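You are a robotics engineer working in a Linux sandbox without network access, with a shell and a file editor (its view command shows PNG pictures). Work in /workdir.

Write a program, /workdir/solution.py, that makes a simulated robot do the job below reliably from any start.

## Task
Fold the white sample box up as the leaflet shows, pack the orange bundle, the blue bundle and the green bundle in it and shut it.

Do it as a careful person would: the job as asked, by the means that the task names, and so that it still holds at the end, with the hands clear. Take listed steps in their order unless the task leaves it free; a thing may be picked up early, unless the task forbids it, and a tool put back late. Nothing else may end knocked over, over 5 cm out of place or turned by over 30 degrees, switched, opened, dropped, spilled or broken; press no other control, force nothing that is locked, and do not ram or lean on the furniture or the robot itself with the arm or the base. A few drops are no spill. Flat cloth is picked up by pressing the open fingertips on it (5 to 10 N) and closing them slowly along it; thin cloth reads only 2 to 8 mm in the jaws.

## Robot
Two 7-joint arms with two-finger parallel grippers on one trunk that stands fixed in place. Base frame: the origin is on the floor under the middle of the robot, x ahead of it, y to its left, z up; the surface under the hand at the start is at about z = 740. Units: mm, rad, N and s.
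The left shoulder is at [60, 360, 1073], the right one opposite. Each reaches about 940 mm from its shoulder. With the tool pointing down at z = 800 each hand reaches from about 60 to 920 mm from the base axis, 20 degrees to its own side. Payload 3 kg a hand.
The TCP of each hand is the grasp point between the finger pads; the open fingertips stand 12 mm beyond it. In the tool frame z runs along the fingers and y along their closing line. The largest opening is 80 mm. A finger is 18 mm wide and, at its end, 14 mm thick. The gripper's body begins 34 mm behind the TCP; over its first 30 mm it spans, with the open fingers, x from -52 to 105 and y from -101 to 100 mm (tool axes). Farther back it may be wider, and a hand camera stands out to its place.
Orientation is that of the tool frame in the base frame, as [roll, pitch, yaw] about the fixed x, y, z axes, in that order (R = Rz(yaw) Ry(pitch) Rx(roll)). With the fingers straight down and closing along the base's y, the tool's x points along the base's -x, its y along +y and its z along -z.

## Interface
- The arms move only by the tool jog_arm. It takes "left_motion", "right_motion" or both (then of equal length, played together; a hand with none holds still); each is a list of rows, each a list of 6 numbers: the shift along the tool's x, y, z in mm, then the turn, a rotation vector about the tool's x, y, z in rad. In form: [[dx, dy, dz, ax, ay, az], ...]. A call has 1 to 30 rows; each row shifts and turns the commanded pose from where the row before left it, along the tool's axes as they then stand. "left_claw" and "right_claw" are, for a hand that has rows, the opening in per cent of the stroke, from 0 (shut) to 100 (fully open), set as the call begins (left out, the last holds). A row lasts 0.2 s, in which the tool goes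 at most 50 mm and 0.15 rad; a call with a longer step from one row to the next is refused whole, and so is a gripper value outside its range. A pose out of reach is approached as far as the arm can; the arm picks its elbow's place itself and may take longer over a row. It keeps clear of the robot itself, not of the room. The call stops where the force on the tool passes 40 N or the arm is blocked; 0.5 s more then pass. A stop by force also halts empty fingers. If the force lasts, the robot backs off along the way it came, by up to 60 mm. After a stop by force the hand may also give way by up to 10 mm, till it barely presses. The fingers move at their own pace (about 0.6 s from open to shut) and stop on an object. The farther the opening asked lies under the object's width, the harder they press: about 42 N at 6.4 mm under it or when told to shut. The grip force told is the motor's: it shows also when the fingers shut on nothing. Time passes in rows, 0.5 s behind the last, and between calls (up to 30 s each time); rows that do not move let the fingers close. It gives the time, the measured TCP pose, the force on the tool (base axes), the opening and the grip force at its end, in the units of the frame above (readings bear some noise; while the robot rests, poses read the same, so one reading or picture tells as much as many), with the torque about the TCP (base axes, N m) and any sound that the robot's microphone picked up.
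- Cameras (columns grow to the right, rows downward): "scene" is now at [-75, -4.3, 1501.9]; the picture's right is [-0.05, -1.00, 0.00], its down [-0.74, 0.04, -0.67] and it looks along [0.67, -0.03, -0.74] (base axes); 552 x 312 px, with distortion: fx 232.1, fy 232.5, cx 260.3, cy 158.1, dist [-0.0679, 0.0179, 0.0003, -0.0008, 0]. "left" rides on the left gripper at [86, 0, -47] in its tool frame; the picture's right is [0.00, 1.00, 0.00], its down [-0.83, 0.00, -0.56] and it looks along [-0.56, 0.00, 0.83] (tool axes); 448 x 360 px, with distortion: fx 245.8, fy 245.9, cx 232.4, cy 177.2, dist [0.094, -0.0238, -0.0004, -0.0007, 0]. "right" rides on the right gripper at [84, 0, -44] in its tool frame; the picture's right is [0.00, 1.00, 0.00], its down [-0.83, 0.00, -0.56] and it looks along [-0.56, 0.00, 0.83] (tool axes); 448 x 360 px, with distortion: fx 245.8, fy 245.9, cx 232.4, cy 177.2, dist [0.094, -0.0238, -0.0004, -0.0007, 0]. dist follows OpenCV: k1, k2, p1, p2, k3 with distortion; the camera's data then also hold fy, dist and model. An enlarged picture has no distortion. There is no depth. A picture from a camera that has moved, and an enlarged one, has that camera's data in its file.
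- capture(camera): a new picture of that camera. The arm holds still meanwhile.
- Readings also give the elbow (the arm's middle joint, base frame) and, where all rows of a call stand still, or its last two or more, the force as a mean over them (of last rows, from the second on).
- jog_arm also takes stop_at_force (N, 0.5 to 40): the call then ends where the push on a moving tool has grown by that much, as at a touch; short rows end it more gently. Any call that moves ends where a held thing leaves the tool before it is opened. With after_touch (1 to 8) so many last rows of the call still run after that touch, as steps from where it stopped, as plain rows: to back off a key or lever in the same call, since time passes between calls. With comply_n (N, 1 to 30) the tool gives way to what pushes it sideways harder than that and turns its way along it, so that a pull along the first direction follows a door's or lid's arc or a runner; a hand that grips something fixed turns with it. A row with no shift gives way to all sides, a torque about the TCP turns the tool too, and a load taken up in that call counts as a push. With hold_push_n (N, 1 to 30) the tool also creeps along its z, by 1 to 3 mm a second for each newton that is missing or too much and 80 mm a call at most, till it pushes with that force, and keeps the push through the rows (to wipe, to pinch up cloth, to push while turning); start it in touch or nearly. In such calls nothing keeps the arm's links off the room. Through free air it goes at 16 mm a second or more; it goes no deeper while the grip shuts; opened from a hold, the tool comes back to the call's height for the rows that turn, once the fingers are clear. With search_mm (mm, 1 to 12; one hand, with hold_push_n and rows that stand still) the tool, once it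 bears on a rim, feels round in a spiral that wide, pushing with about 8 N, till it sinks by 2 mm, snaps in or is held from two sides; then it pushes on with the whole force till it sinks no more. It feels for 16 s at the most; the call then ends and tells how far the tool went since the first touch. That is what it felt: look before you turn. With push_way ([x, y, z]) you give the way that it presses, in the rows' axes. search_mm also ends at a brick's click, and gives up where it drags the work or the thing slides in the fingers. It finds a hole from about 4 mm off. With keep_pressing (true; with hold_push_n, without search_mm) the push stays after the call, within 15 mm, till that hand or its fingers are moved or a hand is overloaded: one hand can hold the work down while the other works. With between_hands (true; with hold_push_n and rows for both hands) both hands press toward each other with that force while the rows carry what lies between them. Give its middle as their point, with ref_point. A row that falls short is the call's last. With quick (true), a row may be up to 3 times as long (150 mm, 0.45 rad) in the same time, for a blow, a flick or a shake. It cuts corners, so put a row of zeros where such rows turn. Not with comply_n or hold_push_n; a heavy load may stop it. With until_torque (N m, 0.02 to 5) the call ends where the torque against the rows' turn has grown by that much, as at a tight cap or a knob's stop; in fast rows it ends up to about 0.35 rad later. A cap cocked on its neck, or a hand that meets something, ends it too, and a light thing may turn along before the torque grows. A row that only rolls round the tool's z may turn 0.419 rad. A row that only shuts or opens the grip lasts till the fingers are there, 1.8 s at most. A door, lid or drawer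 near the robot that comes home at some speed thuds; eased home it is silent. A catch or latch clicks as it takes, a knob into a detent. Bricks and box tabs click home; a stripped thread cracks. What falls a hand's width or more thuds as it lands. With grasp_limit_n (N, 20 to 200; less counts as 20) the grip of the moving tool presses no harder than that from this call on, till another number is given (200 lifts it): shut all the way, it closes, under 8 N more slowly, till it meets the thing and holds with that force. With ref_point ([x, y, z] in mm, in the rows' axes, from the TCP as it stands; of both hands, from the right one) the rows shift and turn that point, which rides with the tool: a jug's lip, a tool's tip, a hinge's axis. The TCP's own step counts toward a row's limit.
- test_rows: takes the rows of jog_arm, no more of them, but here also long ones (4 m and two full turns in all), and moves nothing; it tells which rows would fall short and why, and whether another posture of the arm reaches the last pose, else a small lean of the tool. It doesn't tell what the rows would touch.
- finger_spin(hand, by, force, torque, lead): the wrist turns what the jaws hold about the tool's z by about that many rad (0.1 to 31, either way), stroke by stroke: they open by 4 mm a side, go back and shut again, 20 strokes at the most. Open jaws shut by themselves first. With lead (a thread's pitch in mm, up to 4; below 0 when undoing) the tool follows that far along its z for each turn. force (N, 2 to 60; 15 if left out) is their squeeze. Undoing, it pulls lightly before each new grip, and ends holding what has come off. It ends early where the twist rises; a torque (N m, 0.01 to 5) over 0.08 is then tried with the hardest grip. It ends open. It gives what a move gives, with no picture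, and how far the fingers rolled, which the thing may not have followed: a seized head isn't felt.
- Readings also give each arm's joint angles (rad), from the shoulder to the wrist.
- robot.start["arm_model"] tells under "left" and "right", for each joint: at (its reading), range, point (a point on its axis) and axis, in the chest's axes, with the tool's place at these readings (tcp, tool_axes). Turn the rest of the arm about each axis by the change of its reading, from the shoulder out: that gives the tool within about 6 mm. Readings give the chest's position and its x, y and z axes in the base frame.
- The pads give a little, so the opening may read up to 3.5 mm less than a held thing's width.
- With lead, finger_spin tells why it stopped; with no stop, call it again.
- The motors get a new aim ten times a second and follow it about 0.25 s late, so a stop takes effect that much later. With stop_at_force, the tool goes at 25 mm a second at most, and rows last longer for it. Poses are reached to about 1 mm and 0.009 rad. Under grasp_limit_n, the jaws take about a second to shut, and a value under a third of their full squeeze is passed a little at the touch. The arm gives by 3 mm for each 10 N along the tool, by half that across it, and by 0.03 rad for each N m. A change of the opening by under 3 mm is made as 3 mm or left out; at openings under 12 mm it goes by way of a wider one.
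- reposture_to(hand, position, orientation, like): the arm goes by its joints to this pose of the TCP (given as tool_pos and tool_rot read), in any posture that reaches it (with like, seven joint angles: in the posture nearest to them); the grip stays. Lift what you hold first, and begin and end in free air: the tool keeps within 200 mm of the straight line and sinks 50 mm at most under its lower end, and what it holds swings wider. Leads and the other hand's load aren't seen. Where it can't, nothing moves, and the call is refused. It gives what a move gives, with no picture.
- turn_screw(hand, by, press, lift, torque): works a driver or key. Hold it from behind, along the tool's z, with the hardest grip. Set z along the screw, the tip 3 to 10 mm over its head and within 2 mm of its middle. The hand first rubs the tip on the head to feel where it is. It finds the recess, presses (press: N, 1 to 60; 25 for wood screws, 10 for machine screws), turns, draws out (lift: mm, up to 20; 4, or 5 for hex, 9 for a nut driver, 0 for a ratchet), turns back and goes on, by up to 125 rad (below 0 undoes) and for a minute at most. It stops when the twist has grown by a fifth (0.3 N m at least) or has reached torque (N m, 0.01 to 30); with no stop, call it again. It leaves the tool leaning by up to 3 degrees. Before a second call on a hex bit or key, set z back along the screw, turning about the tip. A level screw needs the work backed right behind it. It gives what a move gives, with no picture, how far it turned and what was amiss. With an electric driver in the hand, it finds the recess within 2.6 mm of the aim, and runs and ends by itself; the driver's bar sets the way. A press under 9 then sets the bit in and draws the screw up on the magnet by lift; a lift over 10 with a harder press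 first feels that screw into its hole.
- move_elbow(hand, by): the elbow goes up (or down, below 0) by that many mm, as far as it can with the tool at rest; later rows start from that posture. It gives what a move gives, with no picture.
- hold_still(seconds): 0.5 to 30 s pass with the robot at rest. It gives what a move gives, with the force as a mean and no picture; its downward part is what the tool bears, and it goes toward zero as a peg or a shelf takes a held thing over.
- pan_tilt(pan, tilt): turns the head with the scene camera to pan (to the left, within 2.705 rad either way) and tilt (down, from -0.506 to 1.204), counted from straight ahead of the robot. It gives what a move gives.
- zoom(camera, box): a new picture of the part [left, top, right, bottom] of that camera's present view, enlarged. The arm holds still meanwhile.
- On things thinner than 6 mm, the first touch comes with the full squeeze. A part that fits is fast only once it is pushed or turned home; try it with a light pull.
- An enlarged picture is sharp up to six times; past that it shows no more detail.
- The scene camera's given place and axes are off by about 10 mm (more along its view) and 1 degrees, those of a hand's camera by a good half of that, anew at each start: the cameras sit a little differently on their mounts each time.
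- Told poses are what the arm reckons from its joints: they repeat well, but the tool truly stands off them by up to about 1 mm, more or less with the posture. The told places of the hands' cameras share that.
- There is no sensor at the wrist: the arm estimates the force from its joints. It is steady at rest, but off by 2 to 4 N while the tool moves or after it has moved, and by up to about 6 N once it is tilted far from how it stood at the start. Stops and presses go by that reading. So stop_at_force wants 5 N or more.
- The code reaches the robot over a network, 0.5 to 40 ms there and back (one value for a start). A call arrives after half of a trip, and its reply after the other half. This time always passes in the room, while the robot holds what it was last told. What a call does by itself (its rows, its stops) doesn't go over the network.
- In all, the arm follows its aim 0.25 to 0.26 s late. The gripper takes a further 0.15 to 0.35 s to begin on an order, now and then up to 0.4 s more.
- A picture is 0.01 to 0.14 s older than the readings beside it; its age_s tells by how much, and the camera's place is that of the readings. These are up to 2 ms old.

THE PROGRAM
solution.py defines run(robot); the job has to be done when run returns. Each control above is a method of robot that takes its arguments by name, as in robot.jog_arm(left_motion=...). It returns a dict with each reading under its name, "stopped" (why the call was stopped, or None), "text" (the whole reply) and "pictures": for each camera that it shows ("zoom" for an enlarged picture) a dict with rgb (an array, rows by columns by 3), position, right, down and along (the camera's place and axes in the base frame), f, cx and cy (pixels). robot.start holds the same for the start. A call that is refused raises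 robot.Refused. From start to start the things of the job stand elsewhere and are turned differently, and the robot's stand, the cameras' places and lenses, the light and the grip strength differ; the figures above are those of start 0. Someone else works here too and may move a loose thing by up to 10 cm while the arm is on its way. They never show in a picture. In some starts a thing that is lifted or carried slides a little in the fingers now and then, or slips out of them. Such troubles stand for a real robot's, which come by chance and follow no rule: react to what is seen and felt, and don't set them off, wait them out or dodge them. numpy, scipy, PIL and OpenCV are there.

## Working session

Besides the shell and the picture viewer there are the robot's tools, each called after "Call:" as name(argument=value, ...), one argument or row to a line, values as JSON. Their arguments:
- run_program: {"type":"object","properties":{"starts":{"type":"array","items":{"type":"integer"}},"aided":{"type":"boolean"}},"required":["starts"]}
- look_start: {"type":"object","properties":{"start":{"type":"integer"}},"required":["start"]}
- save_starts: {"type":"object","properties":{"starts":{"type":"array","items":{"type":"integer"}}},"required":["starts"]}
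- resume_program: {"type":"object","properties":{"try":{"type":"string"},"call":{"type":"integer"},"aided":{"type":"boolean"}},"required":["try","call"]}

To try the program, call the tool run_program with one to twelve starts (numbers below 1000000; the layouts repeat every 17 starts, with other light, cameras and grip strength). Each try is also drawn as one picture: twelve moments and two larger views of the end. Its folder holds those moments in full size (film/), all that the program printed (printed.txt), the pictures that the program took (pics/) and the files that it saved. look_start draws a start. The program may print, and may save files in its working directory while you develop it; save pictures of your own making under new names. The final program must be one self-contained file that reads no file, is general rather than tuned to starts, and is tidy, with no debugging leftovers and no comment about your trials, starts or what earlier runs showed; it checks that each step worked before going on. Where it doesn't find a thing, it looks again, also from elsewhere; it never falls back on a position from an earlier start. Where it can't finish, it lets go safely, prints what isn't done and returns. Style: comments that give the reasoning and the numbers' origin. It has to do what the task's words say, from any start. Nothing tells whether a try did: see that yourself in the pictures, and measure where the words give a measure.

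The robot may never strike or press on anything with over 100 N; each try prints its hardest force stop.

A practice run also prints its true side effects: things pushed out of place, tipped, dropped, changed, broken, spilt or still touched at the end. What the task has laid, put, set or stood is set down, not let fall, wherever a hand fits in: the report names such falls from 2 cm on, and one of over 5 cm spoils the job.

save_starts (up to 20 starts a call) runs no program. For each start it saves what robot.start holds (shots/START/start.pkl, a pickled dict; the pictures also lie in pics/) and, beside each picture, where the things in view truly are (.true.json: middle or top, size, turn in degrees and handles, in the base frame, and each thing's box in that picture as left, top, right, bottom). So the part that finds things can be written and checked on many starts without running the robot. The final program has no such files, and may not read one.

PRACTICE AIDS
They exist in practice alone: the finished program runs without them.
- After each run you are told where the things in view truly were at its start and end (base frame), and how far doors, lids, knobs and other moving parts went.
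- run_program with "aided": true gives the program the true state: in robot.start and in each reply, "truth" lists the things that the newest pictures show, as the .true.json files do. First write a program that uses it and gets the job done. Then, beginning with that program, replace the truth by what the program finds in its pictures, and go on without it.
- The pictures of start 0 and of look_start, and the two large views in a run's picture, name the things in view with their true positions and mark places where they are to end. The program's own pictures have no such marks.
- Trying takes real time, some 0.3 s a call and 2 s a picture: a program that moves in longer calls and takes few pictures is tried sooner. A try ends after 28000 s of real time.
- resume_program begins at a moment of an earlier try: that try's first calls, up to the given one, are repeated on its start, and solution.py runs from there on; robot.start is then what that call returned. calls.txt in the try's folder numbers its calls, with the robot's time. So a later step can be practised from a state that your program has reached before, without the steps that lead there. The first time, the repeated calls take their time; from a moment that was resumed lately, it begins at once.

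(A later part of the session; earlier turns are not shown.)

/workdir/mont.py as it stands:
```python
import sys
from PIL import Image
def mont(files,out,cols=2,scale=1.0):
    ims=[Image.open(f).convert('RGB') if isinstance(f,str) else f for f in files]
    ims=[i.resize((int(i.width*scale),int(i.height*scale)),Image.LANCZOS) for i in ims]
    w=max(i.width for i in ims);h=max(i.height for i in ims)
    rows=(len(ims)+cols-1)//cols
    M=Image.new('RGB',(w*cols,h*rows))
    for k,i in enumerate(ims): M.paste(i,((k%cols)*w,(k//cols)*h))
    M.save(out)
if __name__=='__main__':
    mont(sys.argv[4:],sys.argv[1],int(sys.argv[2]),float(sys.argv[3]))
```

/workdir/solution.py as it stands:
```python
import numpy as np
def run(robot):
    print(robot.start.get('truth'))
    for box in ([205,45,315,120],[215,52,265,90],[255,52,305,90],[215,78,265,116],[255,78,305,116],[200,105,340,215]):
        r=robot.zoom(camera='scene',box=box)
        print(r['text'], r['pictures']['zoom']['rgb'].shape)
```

View /workdir/v/a.png

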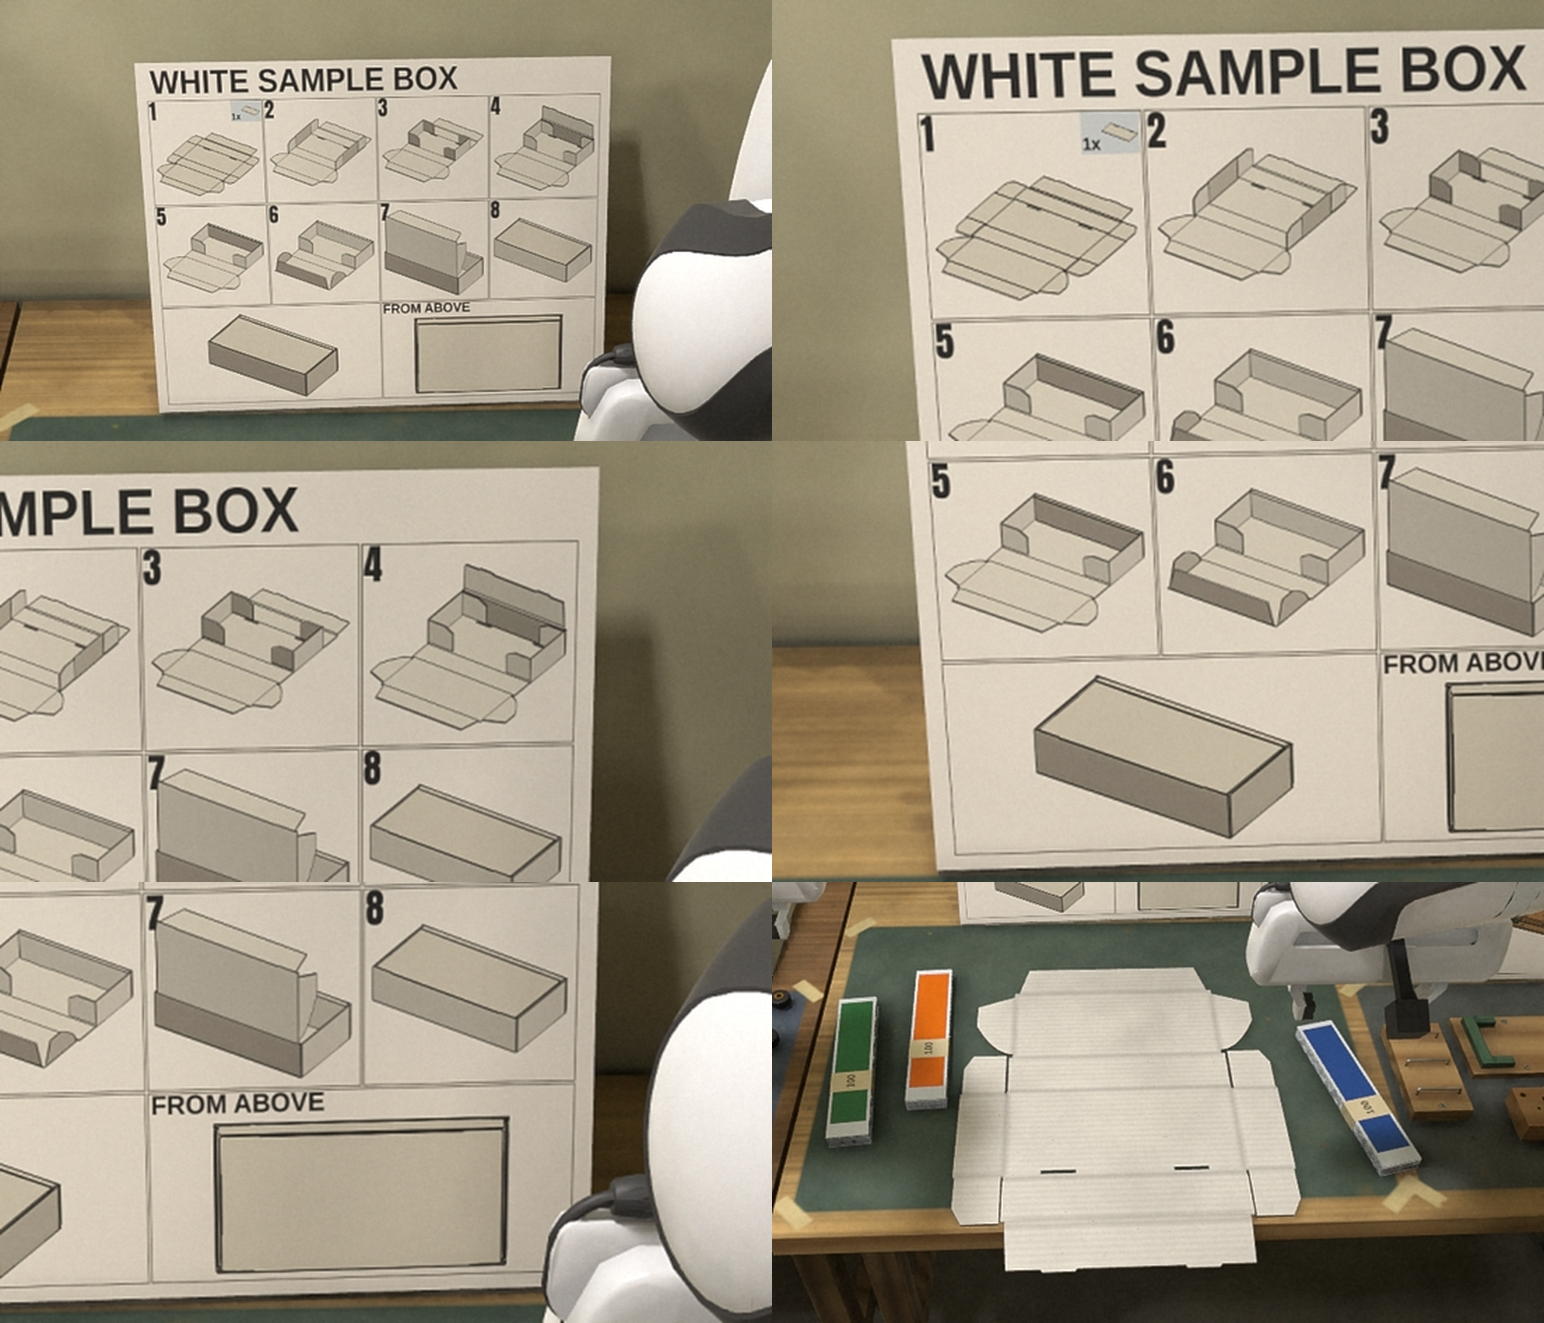

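```bash
cd /workdir; python3 - <<'E'
from mont import mont
from PIL import Image
ims=[Image.open(f'shots/{s}/pics/000_scene.png').crop((150,40,400,230)) for s in range(17)]
mont(ims,'v/a.png',4,1.7)
import json
for s in range(17):
    seen={}
    for c in ('scene','left','right'):
        for t in json.load(open(f'/workdir/shots/{s}/pics/000_{c}.true.json'))['things']:
            seen[t['name']]=t
    if s in (0,2,3,5):
      for n,t in seen.items():
        if 'sample box' in n: print(s,{k:v for k,v in t.items() if k!='box'})
    else: print(s,[n[17:] for n in seen if 'sample box' in n])
E
```

```text
0 {'name': 'white sample box', 'centre': [571.0, -52.0, 741.0], 'size': [253.0, 123.0, 3.0], 'yaw': -90.0, 'tilt': 0, 'foot_top_z': [740.0, 743.0]}
0 {'name': 'white sample box inside', 'top': [573.0, -52.0, 743.0], 'size': [226.0, 86.0], 'yaw': -90.0}
0 {'name': 'white sample box right front ear', 'centre': [484.0, -205.0, 741.0], 'handles': [[461.0, -201.0, 741.0]], 'moves': 'turns', 'axis': [0.0, 1.0, 0.0], 'pivot': [513.0, -206.0, 741.0], 'now': -0.0, 'shut_open': [90.0, 0.0]}
0 {'name': 'white sample box right side', 'centre': [571.0, -205.0, 741.0], 'moves': 'turns', 'axis': [-1.0, 0.0, 0.0], 'pivot': [571.0, -178.0, 741.0], 'now': 0.0, 'shut_open': [90.0, 0.0]}
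0 {'name': 'white sample box right back ear', 'centre': [659.0, -205.0, 741.0], 'handles': [[682.0, -200.0, 741.0]], 'moves': 'turns', 'axis': [0.0, -1.0, 0.0], 'pivot': [630.0, -206.0, 741.0], 'now': 0.0, 'shut_open': [90.0, 0.0]}
0 {'name': 'white sample box front wall', 'centre': [483.0, -52.0, 741.0], 'moves': 'turns', 'axis': [0.0, 1.0, 0.0], 'pivot': [510.0, -52.0, 741.0], 'now': -0.0, 'shut_open': [90.0, 0.0]}
1 ['', 'inside', 'right side', 'right back ear', 'right front ear', 'right lid wing', 'back wall', 'left front ear', 'front wall']
2 {'name': 'white sample box', 'centre': [660.0, -161.0, 741.0], 'size': [253.0, 123.0, 3.0], 'yaw': 92.0, 'tilt': 0, 'foot_top_z': [740.0, 743.0]}
2 {'name': 'white sample box inside', 'top': [659.0, -161.0, 743.0], 'size': [226.0, 86.0], 'yaw': 92.0}
2 {'name': 'white sample box left back ear', 'centre': [577.0, -317.0, 741.0], 'handles': [[554.0, -307.0, 741.0]], 'moves': 'turns', 'axis': [-0.03, 1.0, 0.0], 'pivot': [607.0, -316.0, 741.0], 'now': 0.0, 'shut_open': [90.0, 0.0]}
2 {'name': 'white sample box left lid wing', 'centre': [490.0, -307.0, 741.0], 'handles': [[478.0, -326.0, 741.0]], 'moves': 'turns', 'axis': [-1.0, -0.03, 0.0], 'pivot': [493.0, -288.0, 741.0], 'now': 0.0, 'shut_open': [90.0, 0.0]}
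2 {'name': 'white sample box left side', 'centre': [665.0, -314.0, 741.0], 'moves': 'turns', 'axis': [-1.0, -0.03, 0.0], 'pivot': [664.0, -287.0, 741.0], 'now': 0.0, 'shut_open': [90.0, 0.0]}
2 {'name': 'white sample box right side', 'centre': [656.0, -8.0, 741.0], 'moves': 'turns', 'axis': [1.0, 0.03, 0.0], 'pivot': [657.0, -35.0, 741.0], 'now': 0.0, 'shut_open': [90.0, 0.0]}
2 {'name': 'white sample box right back ear', 'centre': [568.0, -11.0, 741.0], 'handles': [[546.0, -16.0, 741.0]], 'moves': 'turns', 'axis': [-0.03, 1.0, 0.0], 'pivot': [598.0, -9.0, 741.0], 'now': 0.0, 'shut_open': [90.0, 0.0]}
3 {'name': 'white sample box', 'centre': [587.0, -117.0, 741.0], 'size': [253.0, 123.0, 3.0], 'yaw': -90.0, 'tilt': 0, 'foot_top_z': [740.0, 743.0]}
3 {'name': 'white sample box inside', 'top': [589.0, -117.0, 743.0], 'size': [226.0, 86.0], 'yaw': -90.0}
3 {'name': 'white sample box right side', 'centre': [587.0, -270.0, 741.0], 'moves': 'turns', 'axis': [-1.0, 0.0, 0.0], 'pivot': [587.0, -244.0, 741.0], 'now': 0.0, 'shut_open': [90.0, 0.0]}
3 {'name': 'white sample box right back ear', 'centre': [675.0, -270.0, 741.0], 'handles': [[698.0, -266.0, 741.0]], 'moves': 'turns', 'axis': [0.0, -1.0, 0.0], 'pivot': [646.0, -271.0, 741.0], 'now': 0.0, 'shut_open': [90.0, 0.0]}
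3 {'name': 'white sample box right front ear', 'centre': [500.0, -270.0, 741.0], 'handles': [[477.0, -266.0, 741.0]], 'moves': 'turns', 'axis': [0.0, 1.0, 0.0], 'pivot': [529.0, -271.0, 741.0], 'now': -0.0, 'shut_open': [90.0, 0.0]}
3 {'name': 'white sample box right lid wing', 'centre': [762.0, -258.0, 741.0], 'handles': [[774.0, -276.0, 741.0]], 'moves': 'turns', 'axis': [-1.0, 0.0, 0.0], 'pivot': [759.0, -239.0, 741.0], 'now': 0.0, 'shut_open': [90.0, 0.0]}
3 {'name': 'white sample box back wall', 'centre': [675.0, -117.0, 741.0], 'moves': 'turns', 'axis': [0.0, -1.0, 0.0], 'pivot': [649.0, -117.0, 741.0], 'now': -0.0, 'shut_open': [90.0, 0.0]}
3 {'name': 'white sample box front wall', 'centre': [499.0, -117.0, 741.0], 'moves': 'turns', 'axis': [0.0, 1.0, 0.0], 'pivot': [526.0, -117.0, 741.0], 'now': -0.0, 'shut_open': [90.0, 0.0]}
3 {'name': 'white sample box wall top', 'centre': [469.0, -117.0, 741.0], 'moves': 'turns', 'axis': [0.0, 1.0, 0.0], 'pivot': [473.0, -117.0, 741.0], 'now': -0.0, 'shut_open': [90.0, 0.0]}
3 {'name': 'white sample box inner wall', 'centre': [440.0, -117.0, 741.0], 'handles': [[421.0, -117.0, 741.0]], 'moves': 'turns', 'axis': [0.0, 1.0, 0.0], 'pivot': [466.0, -117.0, 741.0], 'now': -0.0, 'shut_open': [90.0, 0.0]}
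4 ['', 'inside', 'right side', 'right back ear', 'right front ear', 'right lid wing', 'left side', 'left front ear']
5 {'name': 'white sample box', 'centre': [582.0, -170.0, 741.0], 'size': [253.0, 123.0, 3.0], 'yaw': -68.0, 'tilt': 0, 'foot_top_z': [740.0, 743.0]}
5 {'name': 'white sample box inside', 'top': [583.0, -169.0, 743.0], 'size': [226.0, 86.0], 'yaw': -68.0}
5 {'name': 'white sample box inner wall', 'centre': [445.0, -224.0, 741.0], 'handles': [[428.0, -231.0, 741.0]], 'moves': 'turns', 'axis': [-0.37, 0.93, 0.0], 'pivot': [469.0, -215.0, 741.0], 'now': -0.0, 'shut_open': [90.0, 0.0]}
5 {'name': 'white sample box wall top', 'centre': [472.0, -214.0, 741.0], 'moves': 'turns', 'axis': [-0.37, 0.93, 0.0], 'pivot': [475.0, -212.0, 741.0], 'now': -0.0, 'shut_open': [90.0, 0.0]}
5 {'name': 'white sample box front wall', 'centre': [500.0, -203.0, 741.0], 'moves': 'turns', 'axis': [-0.37, 0.93, 0.0], 'pivot': [524.0, -193.0, 741.0], 'now': -0.0, 'shut_open': [90.0, 0.0]}
5 {'name': 'white sample box right front ear', 'centre': [557.0, -345.0, 741.0], 'handles': [[534.0, -349.0, 741.0]], 'moves': 'turns', 'axis': [-0.37, 0.93, 0.0], 'pivot': [584.0, -334.0, 741.0], 'now': -0.0, 'shut_open': [90.0, 0.0]}
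5 {'name': 'white sample box left back ear', 'centre': [607.0, 4.0, 741.0], 'handles': [[632.0, 3.0, 741.0]], 'moves': 'turns', 'axis': [0.37, -0.93, 0.0], 'pivot': [579.0, -6.0, 741.0], 'now': 0.0, 'shut_open': [90.0, 0.0]}
5 {'name': 'white sample box left side', 'centre': [525.0, -28.0, 741.0], 'moves': 'turns', 'axis': [0.93, 0.37, 0.0], 'pivot': [535.0, -52.0, 741.0], 'now': 0.0, 'shut_open': [90.0, 0.0]}
5 {'name': 'white sample box right side', 'centre': [638.0, -312.0, 741.0], 'moves': 'turns', 'axis': [-0.93, -0.37, 0.0], 'pivot': [628.0, -288.0, 741.0], 'now': 0.0, 'shut_open': [90.0, 0.0]}
5 {'name': 'white sample box left lid wing', 'centre': [691.0, 25.0, 741.0], 'handles': [[697.0, 47.0, 741.0]], 'moves': 'turns', 'axis': [0.93, 0.37, 0.0], 'pivot': [696.0, 6.0, 741.0], 'now': 0.0, 'shut_open': [90.0, 0.0]}
6 ['', 'inside', 'left front ear', 'left side', 'left back ear', 'right side', 'front wall', 'right back ear', 'wall top']
7 ['', 'inside', 'right side', 'right back ear', 'left back ear', 'right front ear']
8 ['', 'inside', 'right back ear', 'right side', 'right lid wing', 'left side', 'right front ear', 'left front ear']
9 ['', 'inside', 'right side', 'right front ear', 'right back ear', 'left side', 'left front ear', 'left back ear', 'right lid wing', 'front wall']
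10 ['', 'inside', 'right back ear', 'right side', 'right lid wing', 'right front ear', 'left front ear', 'back wall', 'left side', 'lid']
11 ['', 'inside', 'right side', 'right front ear', 'left side', 'left front ear', 'right back ear']
12 ['', 'inside', 'left front ear', 'left side', 'right back ear', 'right side', 'right lid wing', 'left back ear']
13 ['', 'inside', 'right back ear', 'right side', 'right lid wing', 'right front ear', 'back wall', 'left front ear', 'lid', 'front wall']
14 ['', 'inside', 'right front ear', 'right side', 'wall top', 'front wall', 'inner wall', 'left side', 'left back ear', 'left front ear']
15 ['', 'inside', 'right front ear', 'right side', 'wall top', 'front wall', 'inner wall', 'right back ear', 'left front ear', 'left side']
16 ['', 'inside', 'left front ear', 'left side', 'right side', 'right back ear', 'left back ear', 'right front ear', 'front wall', 'wall top', 'inner wall']
```

View /workdir/v/a.png

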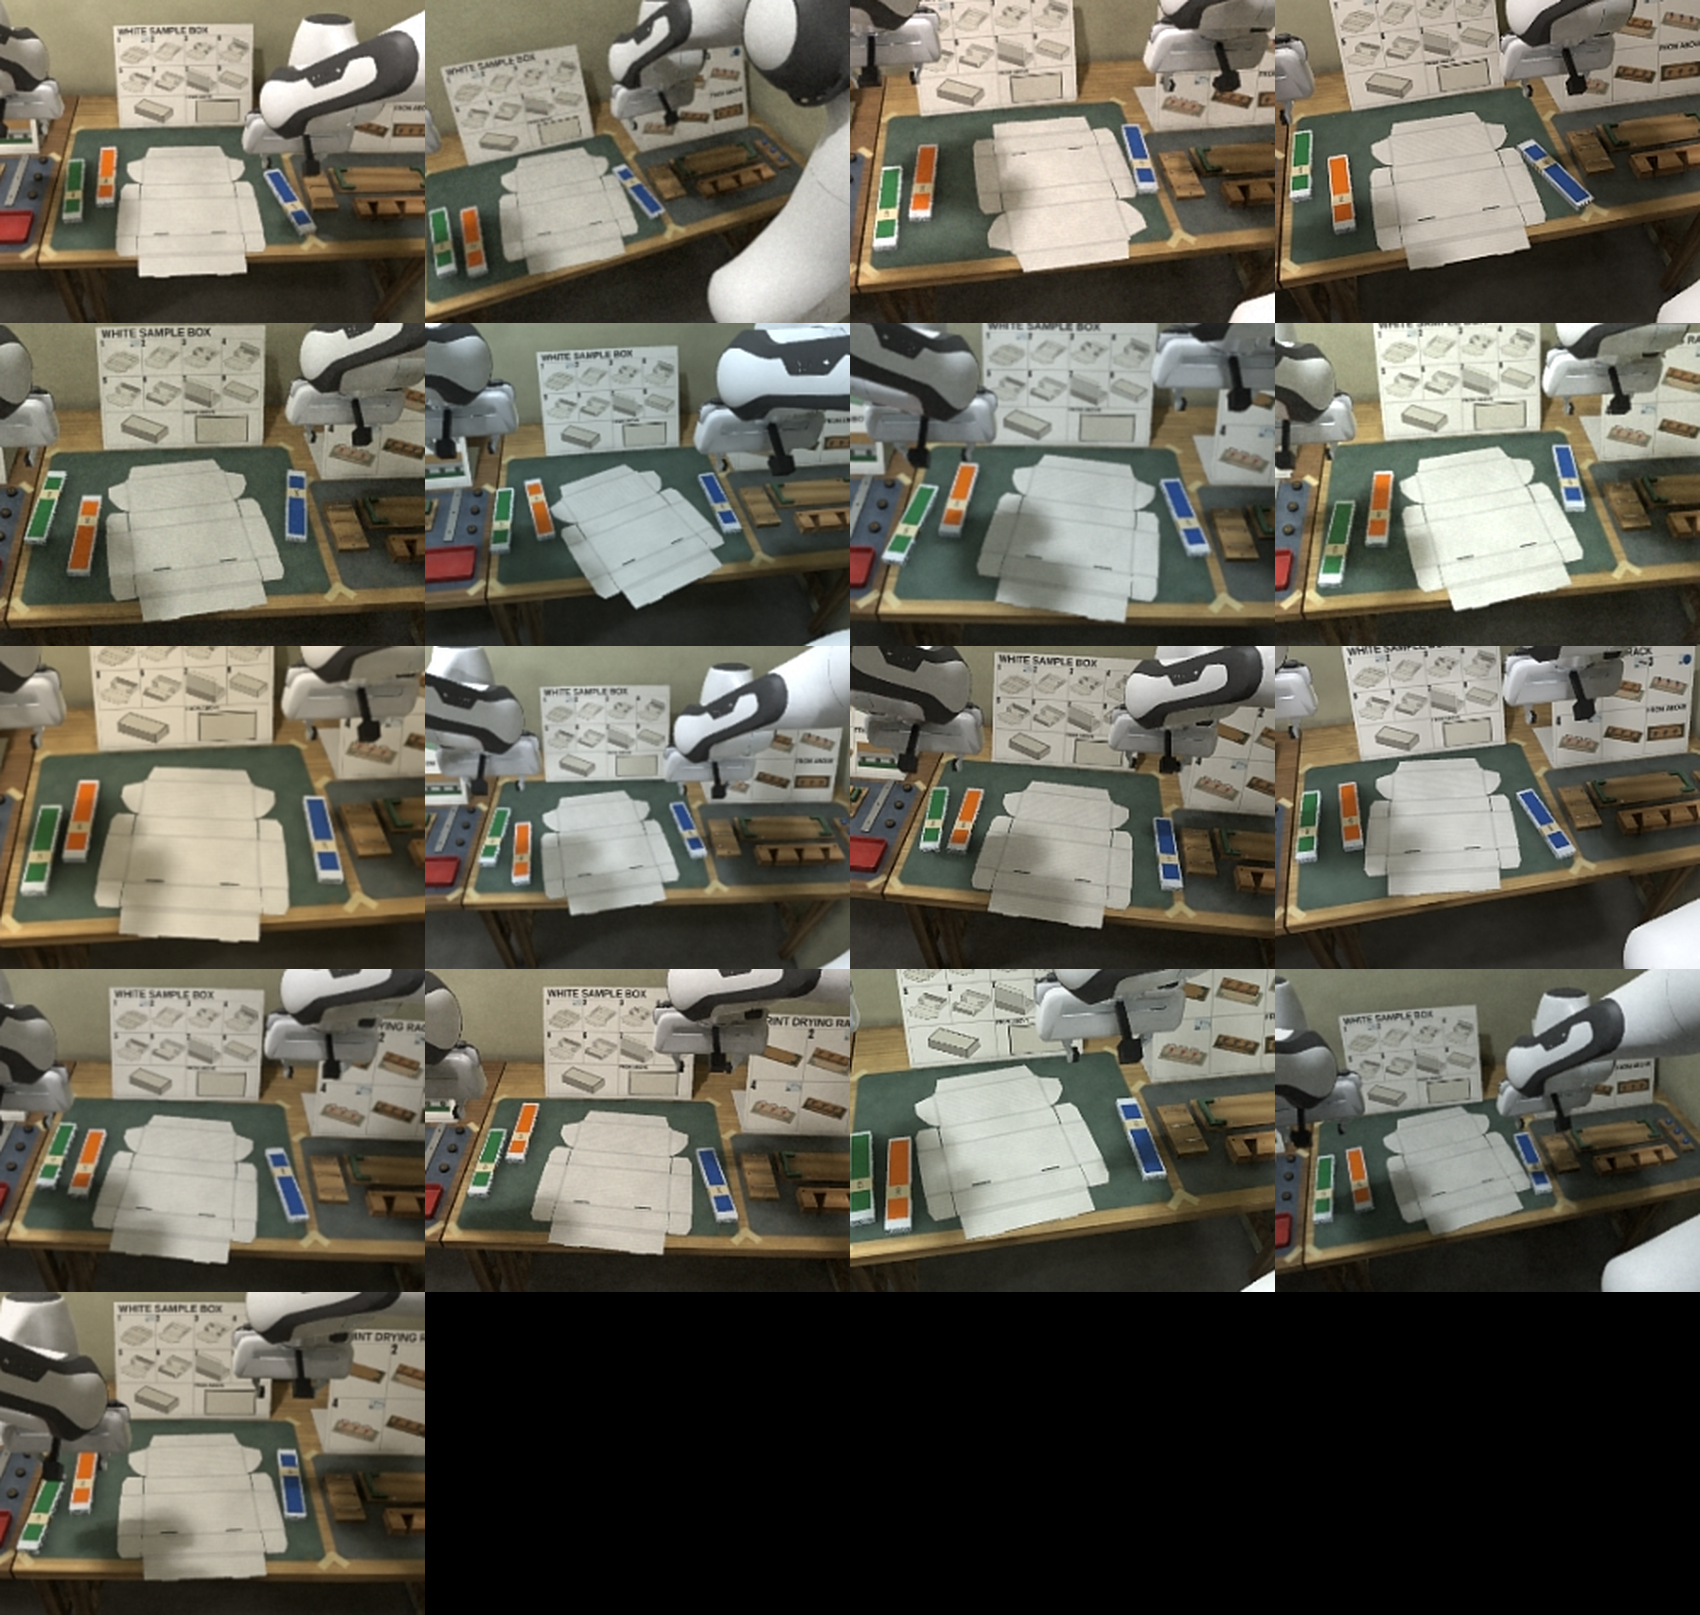

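```bash
cd /workdir; cat > lib0.py <<'E'
import time, json
import numpy as np
from scipy.spatial.transform import Rotation as Rot
np.set_printoptions(precision=1,suppress=True,linewidth=200)
def V(*a): return np.array(a,float)
def unit(v): v=np.asarray(v,float); return v/np.linalg.norm(v)
def rot(axis,deg): return Rot.from_rotvec(unit(axis)*np.radians(deg)).as_matrix()
X,Y,Z=np.eye(3)
DOWN=np.diag([-1.,1,-1])
class Rig:
    def __init__(s,robot):
        s.r=robot; s.last=robot.start; s.cmd={}; s.n=0
        for h in('left','right'): s.cmd[h]=s.meas(h)
    def meas(s,h): return np.array(s.last[h+'_tool_pos'],float),Rot.from_euler('xyz',s.last[h+'_tool_rot']).as_matrix()
    def force(s,h): return np.array(s.last[h+'_wrist_force'],float)
    def call(s,name,**kw):
        r=getattr(s.r,name)(**kw); s.n+=1
        if 'left_tool_pos' in r: s.last=r
        return r
    def move(s,left=None,right=None,step=30,turn=0.12,claw={},hold=0,**kw):
        paths={h:(p if isinstance(p,list) else [p]) for h,p in(('left',left),('right',right)) if p is not None}
        rows={h:[] for h in paths}; poses={h:[] for h in paths}
        cur={h:s.cmd[h] for h in paths}
        for k in range(max(map(len,paths.values()))):
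            tg={h:paths[h][min(k,len(paths[h])-1)] for h in paths}
            tg={h:(np.array(t[0],float),cur[h][1] if t[1] is None else t[1]) for h,t in tg.items()}
            n=1
            for h in paths:
                n=max(n,int(np.ceil(np.linalg.norm(tg[h][0]-cur[h][0])/step)),int(np.ceil(Rot.from_matrix(cur[h][1].T@tg[h][1]).magnitude()/turn)))
            for h in paths:
                p0,R0=cur[h]; w=Rot.from_matrix(R0.T@tg[h][1]).as_rotvec(); p,R=p0,R0
                for i in range(1,n+1):
                    p1=p0+(tg[h][0]-p0)*i/n; R1=R0@Rot.from_rotvec(w*i/n).as_matrix()
                    rows[h].append([*map(float,R.T@(p1-p)),*map(float,w/n)]); poses[h].append((p1,R1)); p,R=p1,R1
                cur[h]=tg[h]
        for h in paths:
            rows[h]+=[[0.]*6]*hold; poses[h]+=[cur[h]]*hold
        N=len(next(iter(rows.values())))
        for a in range(0,N,30):
            args={h+'_motion':rows[h][a:a+30] for h in paths}
            if a==0: args.update({h+'_claw':v for h,v in claw.items()})
            r=s.call('jog_arm',**args,**kw)
            if r['stopped']:
                print('STOP',r['stopped'])
                for h in paths: s.cmd[h]=s.meas(h)
                return r
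            for h in paths: s.cmd[h]=poses[h][min(a+29,N-1)]
        return r
    def show(s,tag=''):
        print(tag,'#%d t=%.1f'%(s.n,s.last['time_s']),*['| %s %s err %s F %s o %.1f'%(h[0],s.meas(h)[0],s.meas(h)[0]-s.cmd[h][0],s.force(h),s.last[h+'_opening']) for h in('left','right')])
E
cat > exp.py <<'E'
def run(robot):
    g=Rig(robot)
    t=time.time()
    Rl=rot(Y,34)@DOWN
    r=g.move(right=(V(500,-52,1000),Rl),left=(V(600,360,1000),DOWN))
    print(r['text'],r.keys(),r['pictures'].keys(),time.time()-t); g.show()
    r=g.move(right=(V(560,-52,1030),Rl)); g.show()
    print([ (t['name'],t.get('now')) for t in r['truth']])
    for b in ([0,0,224,180],[224,0,448,180],[0,180,224,360],[224,180,448,360]):
        g.call('zoom',camera='right',box=b)
    r=g.move(right=(V(680,-52,1030),Rl)); g.show()
    for b in ([0,0,224,180],[224,0,448,180],[0,180,224,360],[224,180,448,360]):
        g.call('zoom',camera='right',box=b)
    print(time.time()-t)
E
cat lib0.py exp.py > solution.py
```

```text
(no output)
```

Call:
run_program(
  starts=[0],
  aided=true,
)

```text
start 0: the program ran to its end; ended at 6 s after 11 calls; force stops 0; side effects: none; picture: runs/003_start0/film.png
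truly, at the start (base frame, mm): white sample box middle [571.0, -52.0, 741.0], turned -90.0 degrees; orange bundle middle [721.0, 168.0, 748.0], turned 3.0 degrees; white sample box inside top [573.0, -52.0, 743.0], turned -90.0 degrees; blue bundle middle [612.0, -315.0, 748.0], turned 14.0 degrees; green bundle middle [671.0, 251.0, 748.0], turned 5.0 degrees; black thumb nut middle [650.0, 358.0, 747.0], turned -90.0 degrees; white sample box right front ear middle [484.0, -205.0, 741.0], turned to -0.0 degrees (shut 90.0, open 0.0); black thumb nut middle [720.0, 358.0, 747.0], turned -90.0 degrees; white sample box right side middle [571.0, -205.0, 741.0], turned to 0.0 degrees (shut 90.0, open 0.0); clamp bar middle [720.0, 415.0, 744.0], turned 0.0 degrees; scrap tray middle [540.0, 460.0, 752.0], turned -90.0 degrees; black thumb nut middle [790.0, 358.0, 747.0], turned -90.0 degrees; wire staple middle [600.0, -405.0, 757.0], turned -90.0 degrees; white sample box right back ear middle [659.0, -205.0, 741.0], turned to 0.0 degrees (shut 90.0, open 0.0); white sample box front wall middle [483.0, -52.0, 741.0], turned to -0.0 degrees (shut 90.0, open 0.0); wire staple middle [645.0, -405.0, 757.0], turned -90.0 degrees
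truly, at the end (base frame, mm): white sample box middle [571.0, -52.0, 741.0], turned -90.0 degrees; orange bundle middle [721.0, 168.0, 748.0], turned 3.0 degrees; white sample box inside top [573.0, -52.0, 743.0], turned -90.0 degrees; blue bundle middle [612.0, -315.0, 748.0], turned 14.0 degrees; green bundle middle [671.0, 251.0, 748.0], turned 5.0 degrees; black thumb nut middle [650.0, 358.0, 747.0], turned -90.0 degrees; black thumb nut middle [720.0, 358.0, 747.0], turned -90.0 degrees; scrap tray middle [540.0, 460.0, 752.0], turned -90.0 degrees; white sample box back wall middle [659.0, -52.0, 741.0], turned to -0.0 degrees (shut 90.0, open 0.0); clamp bar middle [720.0, 415.0, 744.0], turned 0.0 degrees; white sample box lid middle [742.0, -52.0, 741.0], turned to -0.0 degrees (shut 90.0, open 0.0); black thumb nut middle [790.0, 358.0, 747.0], turned -90.0 degrees; white sample box right back ear middle [659.0, -205.0, 741.0], turned to 0.0 degrees (shut 90.0, open 0.0); white sample box left back ear middle [658.0, 101.0, 741.0], turned to 0.0 degrees (shut 90.0, open 0.0); white sample box lid flap middle [821.0, -52.0, 741.0], turned to -0.0 degrees (shut 90.0, open 0.0); white sample box right lid wing middle [746.0, -193.0, 741.0], turned to 0.0 degrees (shut 90.0, open 0.0)
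truly, parts that move: white sample box right front ear turns from 90 (shut) to 0 (open) degrees: -0 at the start, -0 to -0 on the way, -0 at the end; white sample box right side turns from 90 (shut) to 0 (open) degrees: 0 at the start, 0 to 0 on the way, 0 at the end; white sample box right back ear turns from 90 (shut) to 0 (open) degrees: 0 at the start, 0 to 0 on the way, 0 at the end; white sample box front wall turns from 90 (shut) to 0 (open) degrees: -0 at the start, -0 to -0 on the way, -0 at the end; white sample box wall top turns from 90 (shut) to 0 (open) degrees: -0 at the start, -0 to -0 on the way, -0 at the end; white sample box inner wall turns from 90 (shut) to 0 (open) degrees: -0 at the start, -0 to -0 on the way, -0 at the end; white sample box left front ear turns from 90 (shut) to 0 (open) degrees: -0 at the start, -0 to -0 on the way, -0 at the end; white sample box back wall turns from 90 (shut) to 0 (open) degrees: -0 at the start, -0 to -0 on the way, -0 at the end
time_s: 2.7
left_tool_pos: [599.5, 360.0, 1000.3]
left_tool_rot: [3.142, 0.0, -3.141]
left_wrist_force: [-1.9, -0.3, 1.4]
left_torque: [0.11, -0.13, 0.05]
left_opening: 80.0
left_finger_force: 0.1
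left_joint angles: [0.045, 0.058, -0.045, 2.19, 0.003, 0.894, -0.003]
left_elbow: [160.9, 359.1, 1383.8]
right_tool_pos: [499.8, -52.0, 999.6]
right_tool_rot: [-3.138, -0.59, -3.142]
right_wrist_force: [-3.2, 0.5, -1.9]
right_torque: [0.01, -0.07, 0.02]
right_opening: 80.0
right_finger_force: 0.2
right_joint angles: [0.302, 0.361, 0.232, 1.756, 0.208, 1.552, 0.483]
right_elbow: [233.0, -286.0, 1340.0]
left joints allow a turn about the tool's z of: [3.665, -2.094]
right joints allow a turn about the tool's z of: [1.571, -5.061]
chest position: [-0.0, 0.2, 1073.1]
chest axes: [[1.0, 0.0, 0.0], [0.0, 1.0, 0.0], [0.0, 0.0, 1.0]]
head pan, tilt: [-0.049, 0.834] dict_keys(['stopped', 'text', 'time_s', 'left_tool_pos', 'left_tool_rot', 'left_wrist_force', 'left_torque', 'left_opening', 'left_finger_force', 'left_joint angles', 'left_elbow', 'right_tool_pos', 'right_tool_rot', 'right_wrist_force', 'right_torque', 'right_opening', 'right_finger_force', 'right_joint angles', 'right_elbow', "left joints allow a turn about the tool's z of", "right joints allow a turn about the tool's z of", 'chest position', 'chest axes', 'head pan, tilt', 'truth', 'pictures']) dict_keys([]) 1.3402163982391357
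 #1 t=2.7 | l [ 599.5  360.  1000.3] err [-0.5  0.   0.3] F [-1.9 -0.3  1.4] o 80.0 | r [499.8 -52.  999.6] err [-0.2  0.  -0.4] F [-3.2  0.5 -1.9] o 80.0
 #2 t=3.8 | l [ 600.2  358.7 1000.2] err [ 0.2 -1.3  0.2] F [-2.6 -0.9  1.8] o 80.0 | r [ 559.8  -52.4 1030.1] err [-0.2 -0.4  0.1] F [-4.4  1.1 -2.6] o 80.0
[('white sample box', None), ('orange bundle', None), ('white sample box inside', None), ('blue bundle', None), ('green bundle', None), ('black thumb nut', None), ('black thumb nut', None), ('scrap tray', None), ('clamp bar', None), ('white sample box front wall', -0.0), ('white sample box back wall', -0.0), ('white sample box wall top', -0.0), ('black thumb nut', None), ('white sample box inner wall', -0.0), ('white sample box right side', 0.0), ('white sample box left side', 0.0)]
 #7 t=5.7 | l [ 600.3  358.8 1000.1] err [ 0.3 -1.2  0.1] F [-2.5 -0.4  2.2] o 80.0 | r [ 654.3  -52.4 1029.8] err [-25.7  -0.4  -0.2] F [-2.5  4.1 -1.2] o 80.0
5.334735870361328
```

```bash
cd /workdir; d=$(ls -d runs/* | tail -1); cat $d/printed.txt; ls $d/pics; cat $d/calls.txt
```

```text
time_s: 2.7
left_tool_pos: [599.5, 360.0, 1000.3]
left_tool_rot: [3.142, 0.0, -3.141]
left_wrist_force: [-1.9, -0.3, 1.4]
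left_torque: [0.11, -0.13, 0.05]
left_opening: 80.0
left_finger_force: 0.1
left_joint angles: [0.045, 0.058, -0.045, 2.19, 0.003, 0.894, -0.003]
left_elbow: [160.9, 359.1, 1383.8]
right_tool_pos: [499.8, -52.0, 999.6]
right_tool_rot: [-3.138, -0.59, -3.142]
right_wrist_force: [-3.2, 0.5, -1.9]
right_torque: [0.01, -0.07, 0.02]
right_opening: 80.0
right_finger_force: 0.2
right_joint angles: [0.302, 0.361, 0.232, 1.756, 0.208, 1.552, 0.483]
right_elbow: [233.0, -286.0, 1340.0]
left joints allow a turn about the tool's z of: [3.665, -2.094]
right joints allow a turn about the tool's z of: [1.571, -5.061]
chest position: [-0.0, 0.2, 1073.1]
chest axes: [[1.0, 0.0, 0.0], [0.0, 1.0, 0.0], [0.0, 0.0, 1.0]]
head pan, tilt: [-0.049, 0.834] dict_keys(['stopped', 'text', 'time_s', 'left_tool_pos', 'left_tool_rot', 'left_wrist_force', 'left_torque', 'left_opening', 'left_finger_force', 'left_joint angles', 'left_elbow', 'right_tool_pos', 'right_tool_rot', 'right_wrist_force', 'right_torque', 'right_opening', 'right_finger_force', 'right_joint angles', 'right_elbow', "left joints allow a turn about the tool's z of", "right joints allow a turn about the tool's z of", 'chest position', 'chest axes', 'head pan, tilt', 'truth', 'pictures']) dict_keys([]) 1.3402163982391357
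 #1 t=2.7 | l [ 599.5  360.  1000.3] err [-0.5  0.   0.3] F [-1.9 -0.3  1.4] o 80.0 | r [499.8 -52.  999.6] err [-0.2  0.  -0.4] F [-3.2  0.5 -1.9] o 80.0
 #2 t=3.8 | l [ 600.2  358.7 1000.2] err [ 0.2 -1.3  0.2] F [-2.6 -0.9  1.8] o 80.0 | r [ 559.8  -52.4 1030.1] err [-0.2 -0.4  0.1] F [-4.4  1.1 -2.6] o 80.0
[('white sample box', None), ('orange bundle', None), ('white sample box inside', None), ('blue bundle', None), ('green bundle', None), ('black thumb nut', None), ('black thumb nut', None), ('scrap tray', None), ('clamp bar', None), ('white sample box front wall', -0.0), ('white sample box back wall', -0.0), ('white sample box wall top', -0.0), ('black thumb nut', None), ('white sample box inner wall', -0.0), ('white sample box right side', 0.0), ('white sample box left side', 0.0)]
 #7 t=5.7 | l [ 600.3  358.8 1000.1] err [ 0.3 -1.2  0.1] F [-2.5 -0.4  2.2] o 80.0 | r [ 654.3  -52.4 1029.8] err [-25.7  -0.4  -0.2] F [-2.5  4.1 -1.2] o 80.0
5.334735870361328
000_left.json
000_left.png
000_right.json
000_right.png
000_scene.json
000_scene.png
003_zoom.json
003_zoom.png
004_zoom.json
004_zoom.png
005_zoom.json
005_zoom.png
006_zoom.json
006_zoom.png
009_zoom.json
009_zoom.png
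010_zoom.json
010_zoom.png
011_zoom.json
011_zoom.png
012_zoom.json
012_zoom.png
1 2.7 s jog_arm
2 3.8 s jog_arm
3 3.9 s zoom
4 3.9 s zoom
5 3.9 s zoom
6 4.0 s zoom
7 5.7 s jog_arm
8 5.7 s zoom
9 5.8 s zoom
10 5.8 s zoom
11 5.8 s zoom
```

```bash
cd /workdir; cat runs/003_start0/pics/003_zoom.json; cat > ortho.py <<'E'
import numpy as np, cv2, json
def load(f):
    c=json.load(open(f.replace('.png','.json'))); c['rgb']=cv2.imread(f)[:,:,::-1].copy(); return c
def project(c,P):
    d=np.asarray(P,float)-np.array(c['position']); z=d@np.array(c['along']); x=d@np.array(c['right'])/z; y=d@np.array(c['down'])/z
    k=c.get('dist')
    if k is not None:
        r2=x*x+y*y; g=1+k[0]*r2+k[1]*r2*r2+k[4]*r2**3
        x,y=x*g+2*k[2]*x*y+k[3]*(r2+2*x*x),y*g+k[2]*(r2+2*y*y)+2*k[3]*x*y
    return np.stack([c['f']*x+c['cx'],c.get('fy',c['f'])*y+c['cy']],-1)
def ortho(cs,x0,x1,y0,y1,z,s):
    xs=np.arange(x1,x0,-1/s); ys=np.arange(y1,y0,-1/s)
    P=np.stack(np.broadcast_arrays(xs[:,None],ys[None,:],z),-1)
    out=np.zeros(P.shape,np.uint8)
    for c in cs:
        uv=project(c,P).astype(np.float32); h,w=c['rgb'].shape[:2]
        m=(uv[...,0]>=0)&(uv[...,0]<=w-1)&(uv[...,1]>=0)&(uv[...,1]<=h-1)
        im=cv2.remap(c['rgb'],uv[...,0],uv[...,1],cv2.INTER_CUBIC); out[m]=im[m]
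    return out
E
python3 - <<'E'
from ortho import *
cs=[load(f'runs/003_start0/pics/{k:03d}_zoom.png') for k in (9,10,11,12,3,4,5,6)]
cs=cs[4:6]+cs[2:4]+cs[0:2]
s=3
o=ortho(cs,571-200,571+290,-52-200,-52+200,743,s)
for u in range(-200,291,20):
    r=int((290-u)*s); cv2.line(o,(0,r),(15,r),(255,0,0),1); cv2.putText(o,str(u),(16,r+4),0,0.4,(255,255,0))
for v in range(-200,201,20):
    c=int((200-v)*s); cv2.line(o,(c,0),(c,15),(255,0,0),1); cv2.putText(o,str(v),(c-10,28),0,0.4,(255,255,0))
cv2.imwrite('v/a.png',o[:,:,::-1])
E
```

```text
{"position": [515.3, -53.0, 1113.8], "right": [-0.0017, 1.0, -0.0027], "down": [1.0, 0.0017, 0.008], "along": [0.008, -0.0027, -1.0], "f": 509.1, "cx": 455.4, "cy": 352.5, "age_s": 0.128}
```

View /workdir/v/a.png

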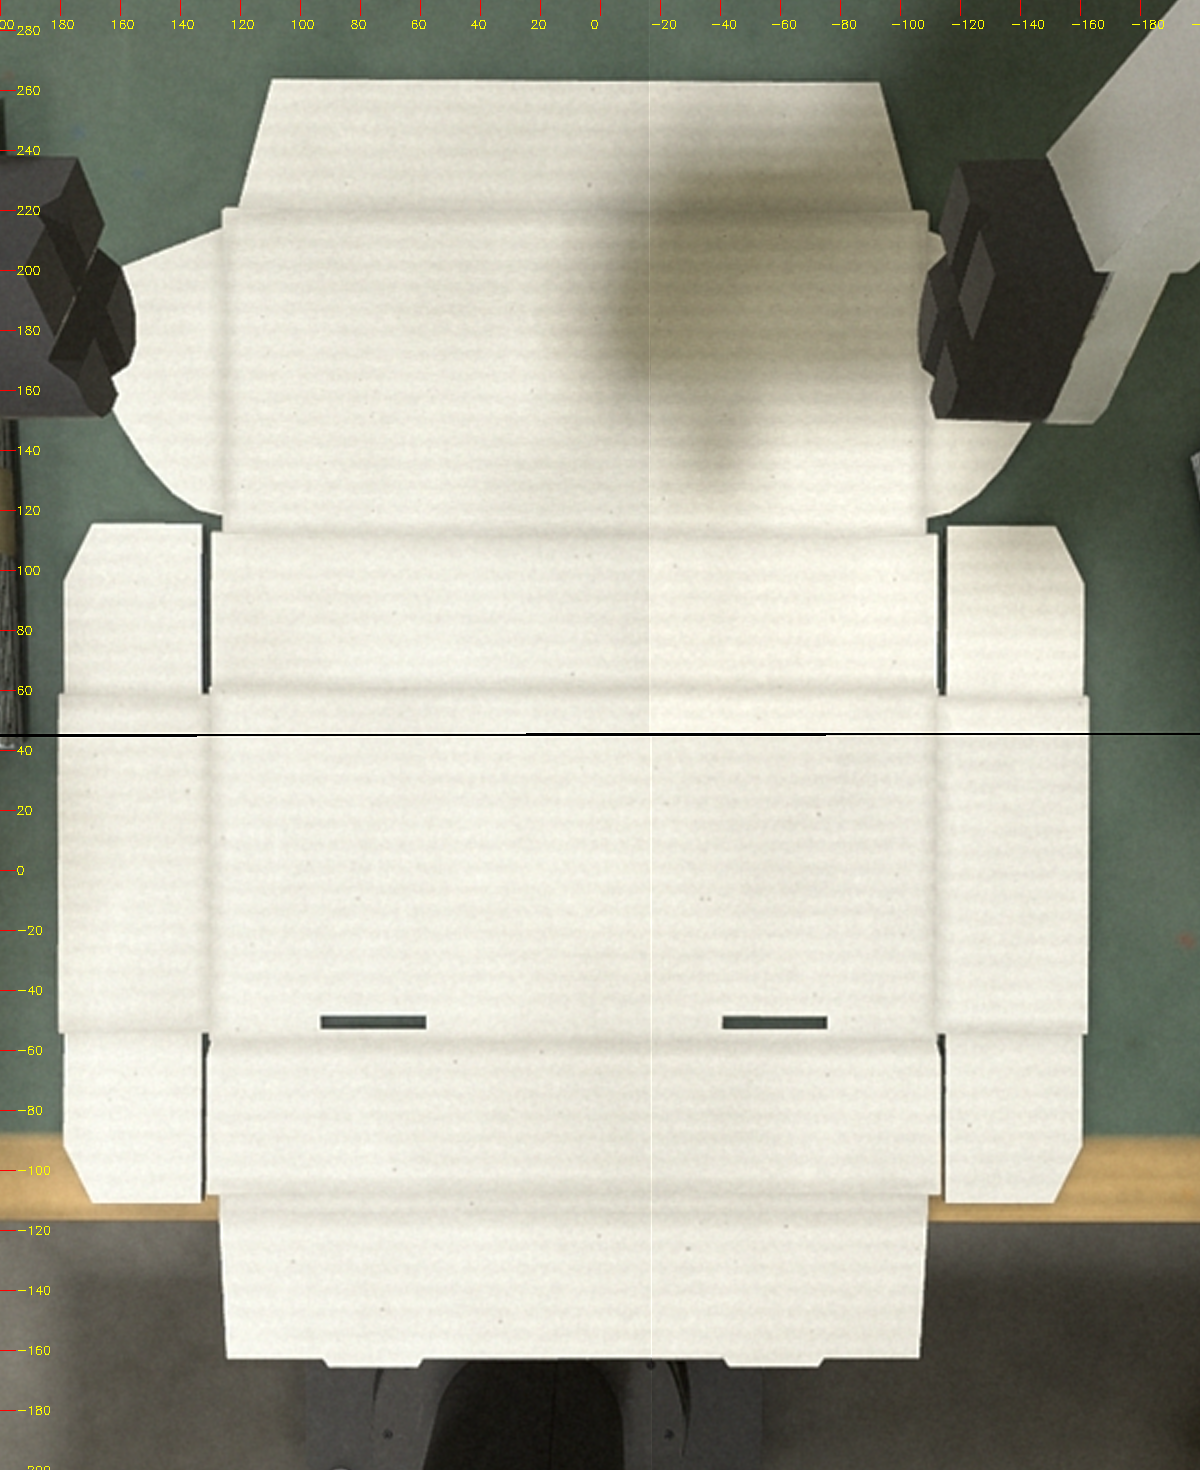

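```bash
cd /workdir; cat > exp.py <<'E'
def run(robot):
    g=Rig(robot)
    # right camera looks at left gripper from the side
    Rr=rot(X,90+34)@rot(Z,90)@DOWN
    Rr=rot(Z,90)@rot(Y,-56)@DOWN
    r=g.move(right=(V(560,-230,1000),Rr),left=(V(560,130,930),DOWN)); g.show()
    g.call('capture',camera='right')
    g.call('zoom',camera='right',box=[130,60,330,220])
    r=g.move(left=(V(560,130,930),rot(Z,-90)@DOWN)); g.show()
    g.call('capture',camera='right')
    g.call('zoom',camera='right',box=[130,60,330,220])
    g.call('zoom',camera='right',box=[180,130,280,210])
    r=g.move(left=(V(560,130,930),None),claw={'left':0},hold=5); g.show()
    g.call('zoom',camera='right',box=[180,130,280,210])
    r=g.move(left=(V(560,130,930),DOWN)); g.show()
    g.call('zoom',camera='right',box=[180,130,280,210])
E
cat lib0.py exp.py > solution.py; cat > last.sh <<'E'
ls -d /workdir/runs/* | tail -1
E
chmod +x last.sh
```

```text
(no output)
```

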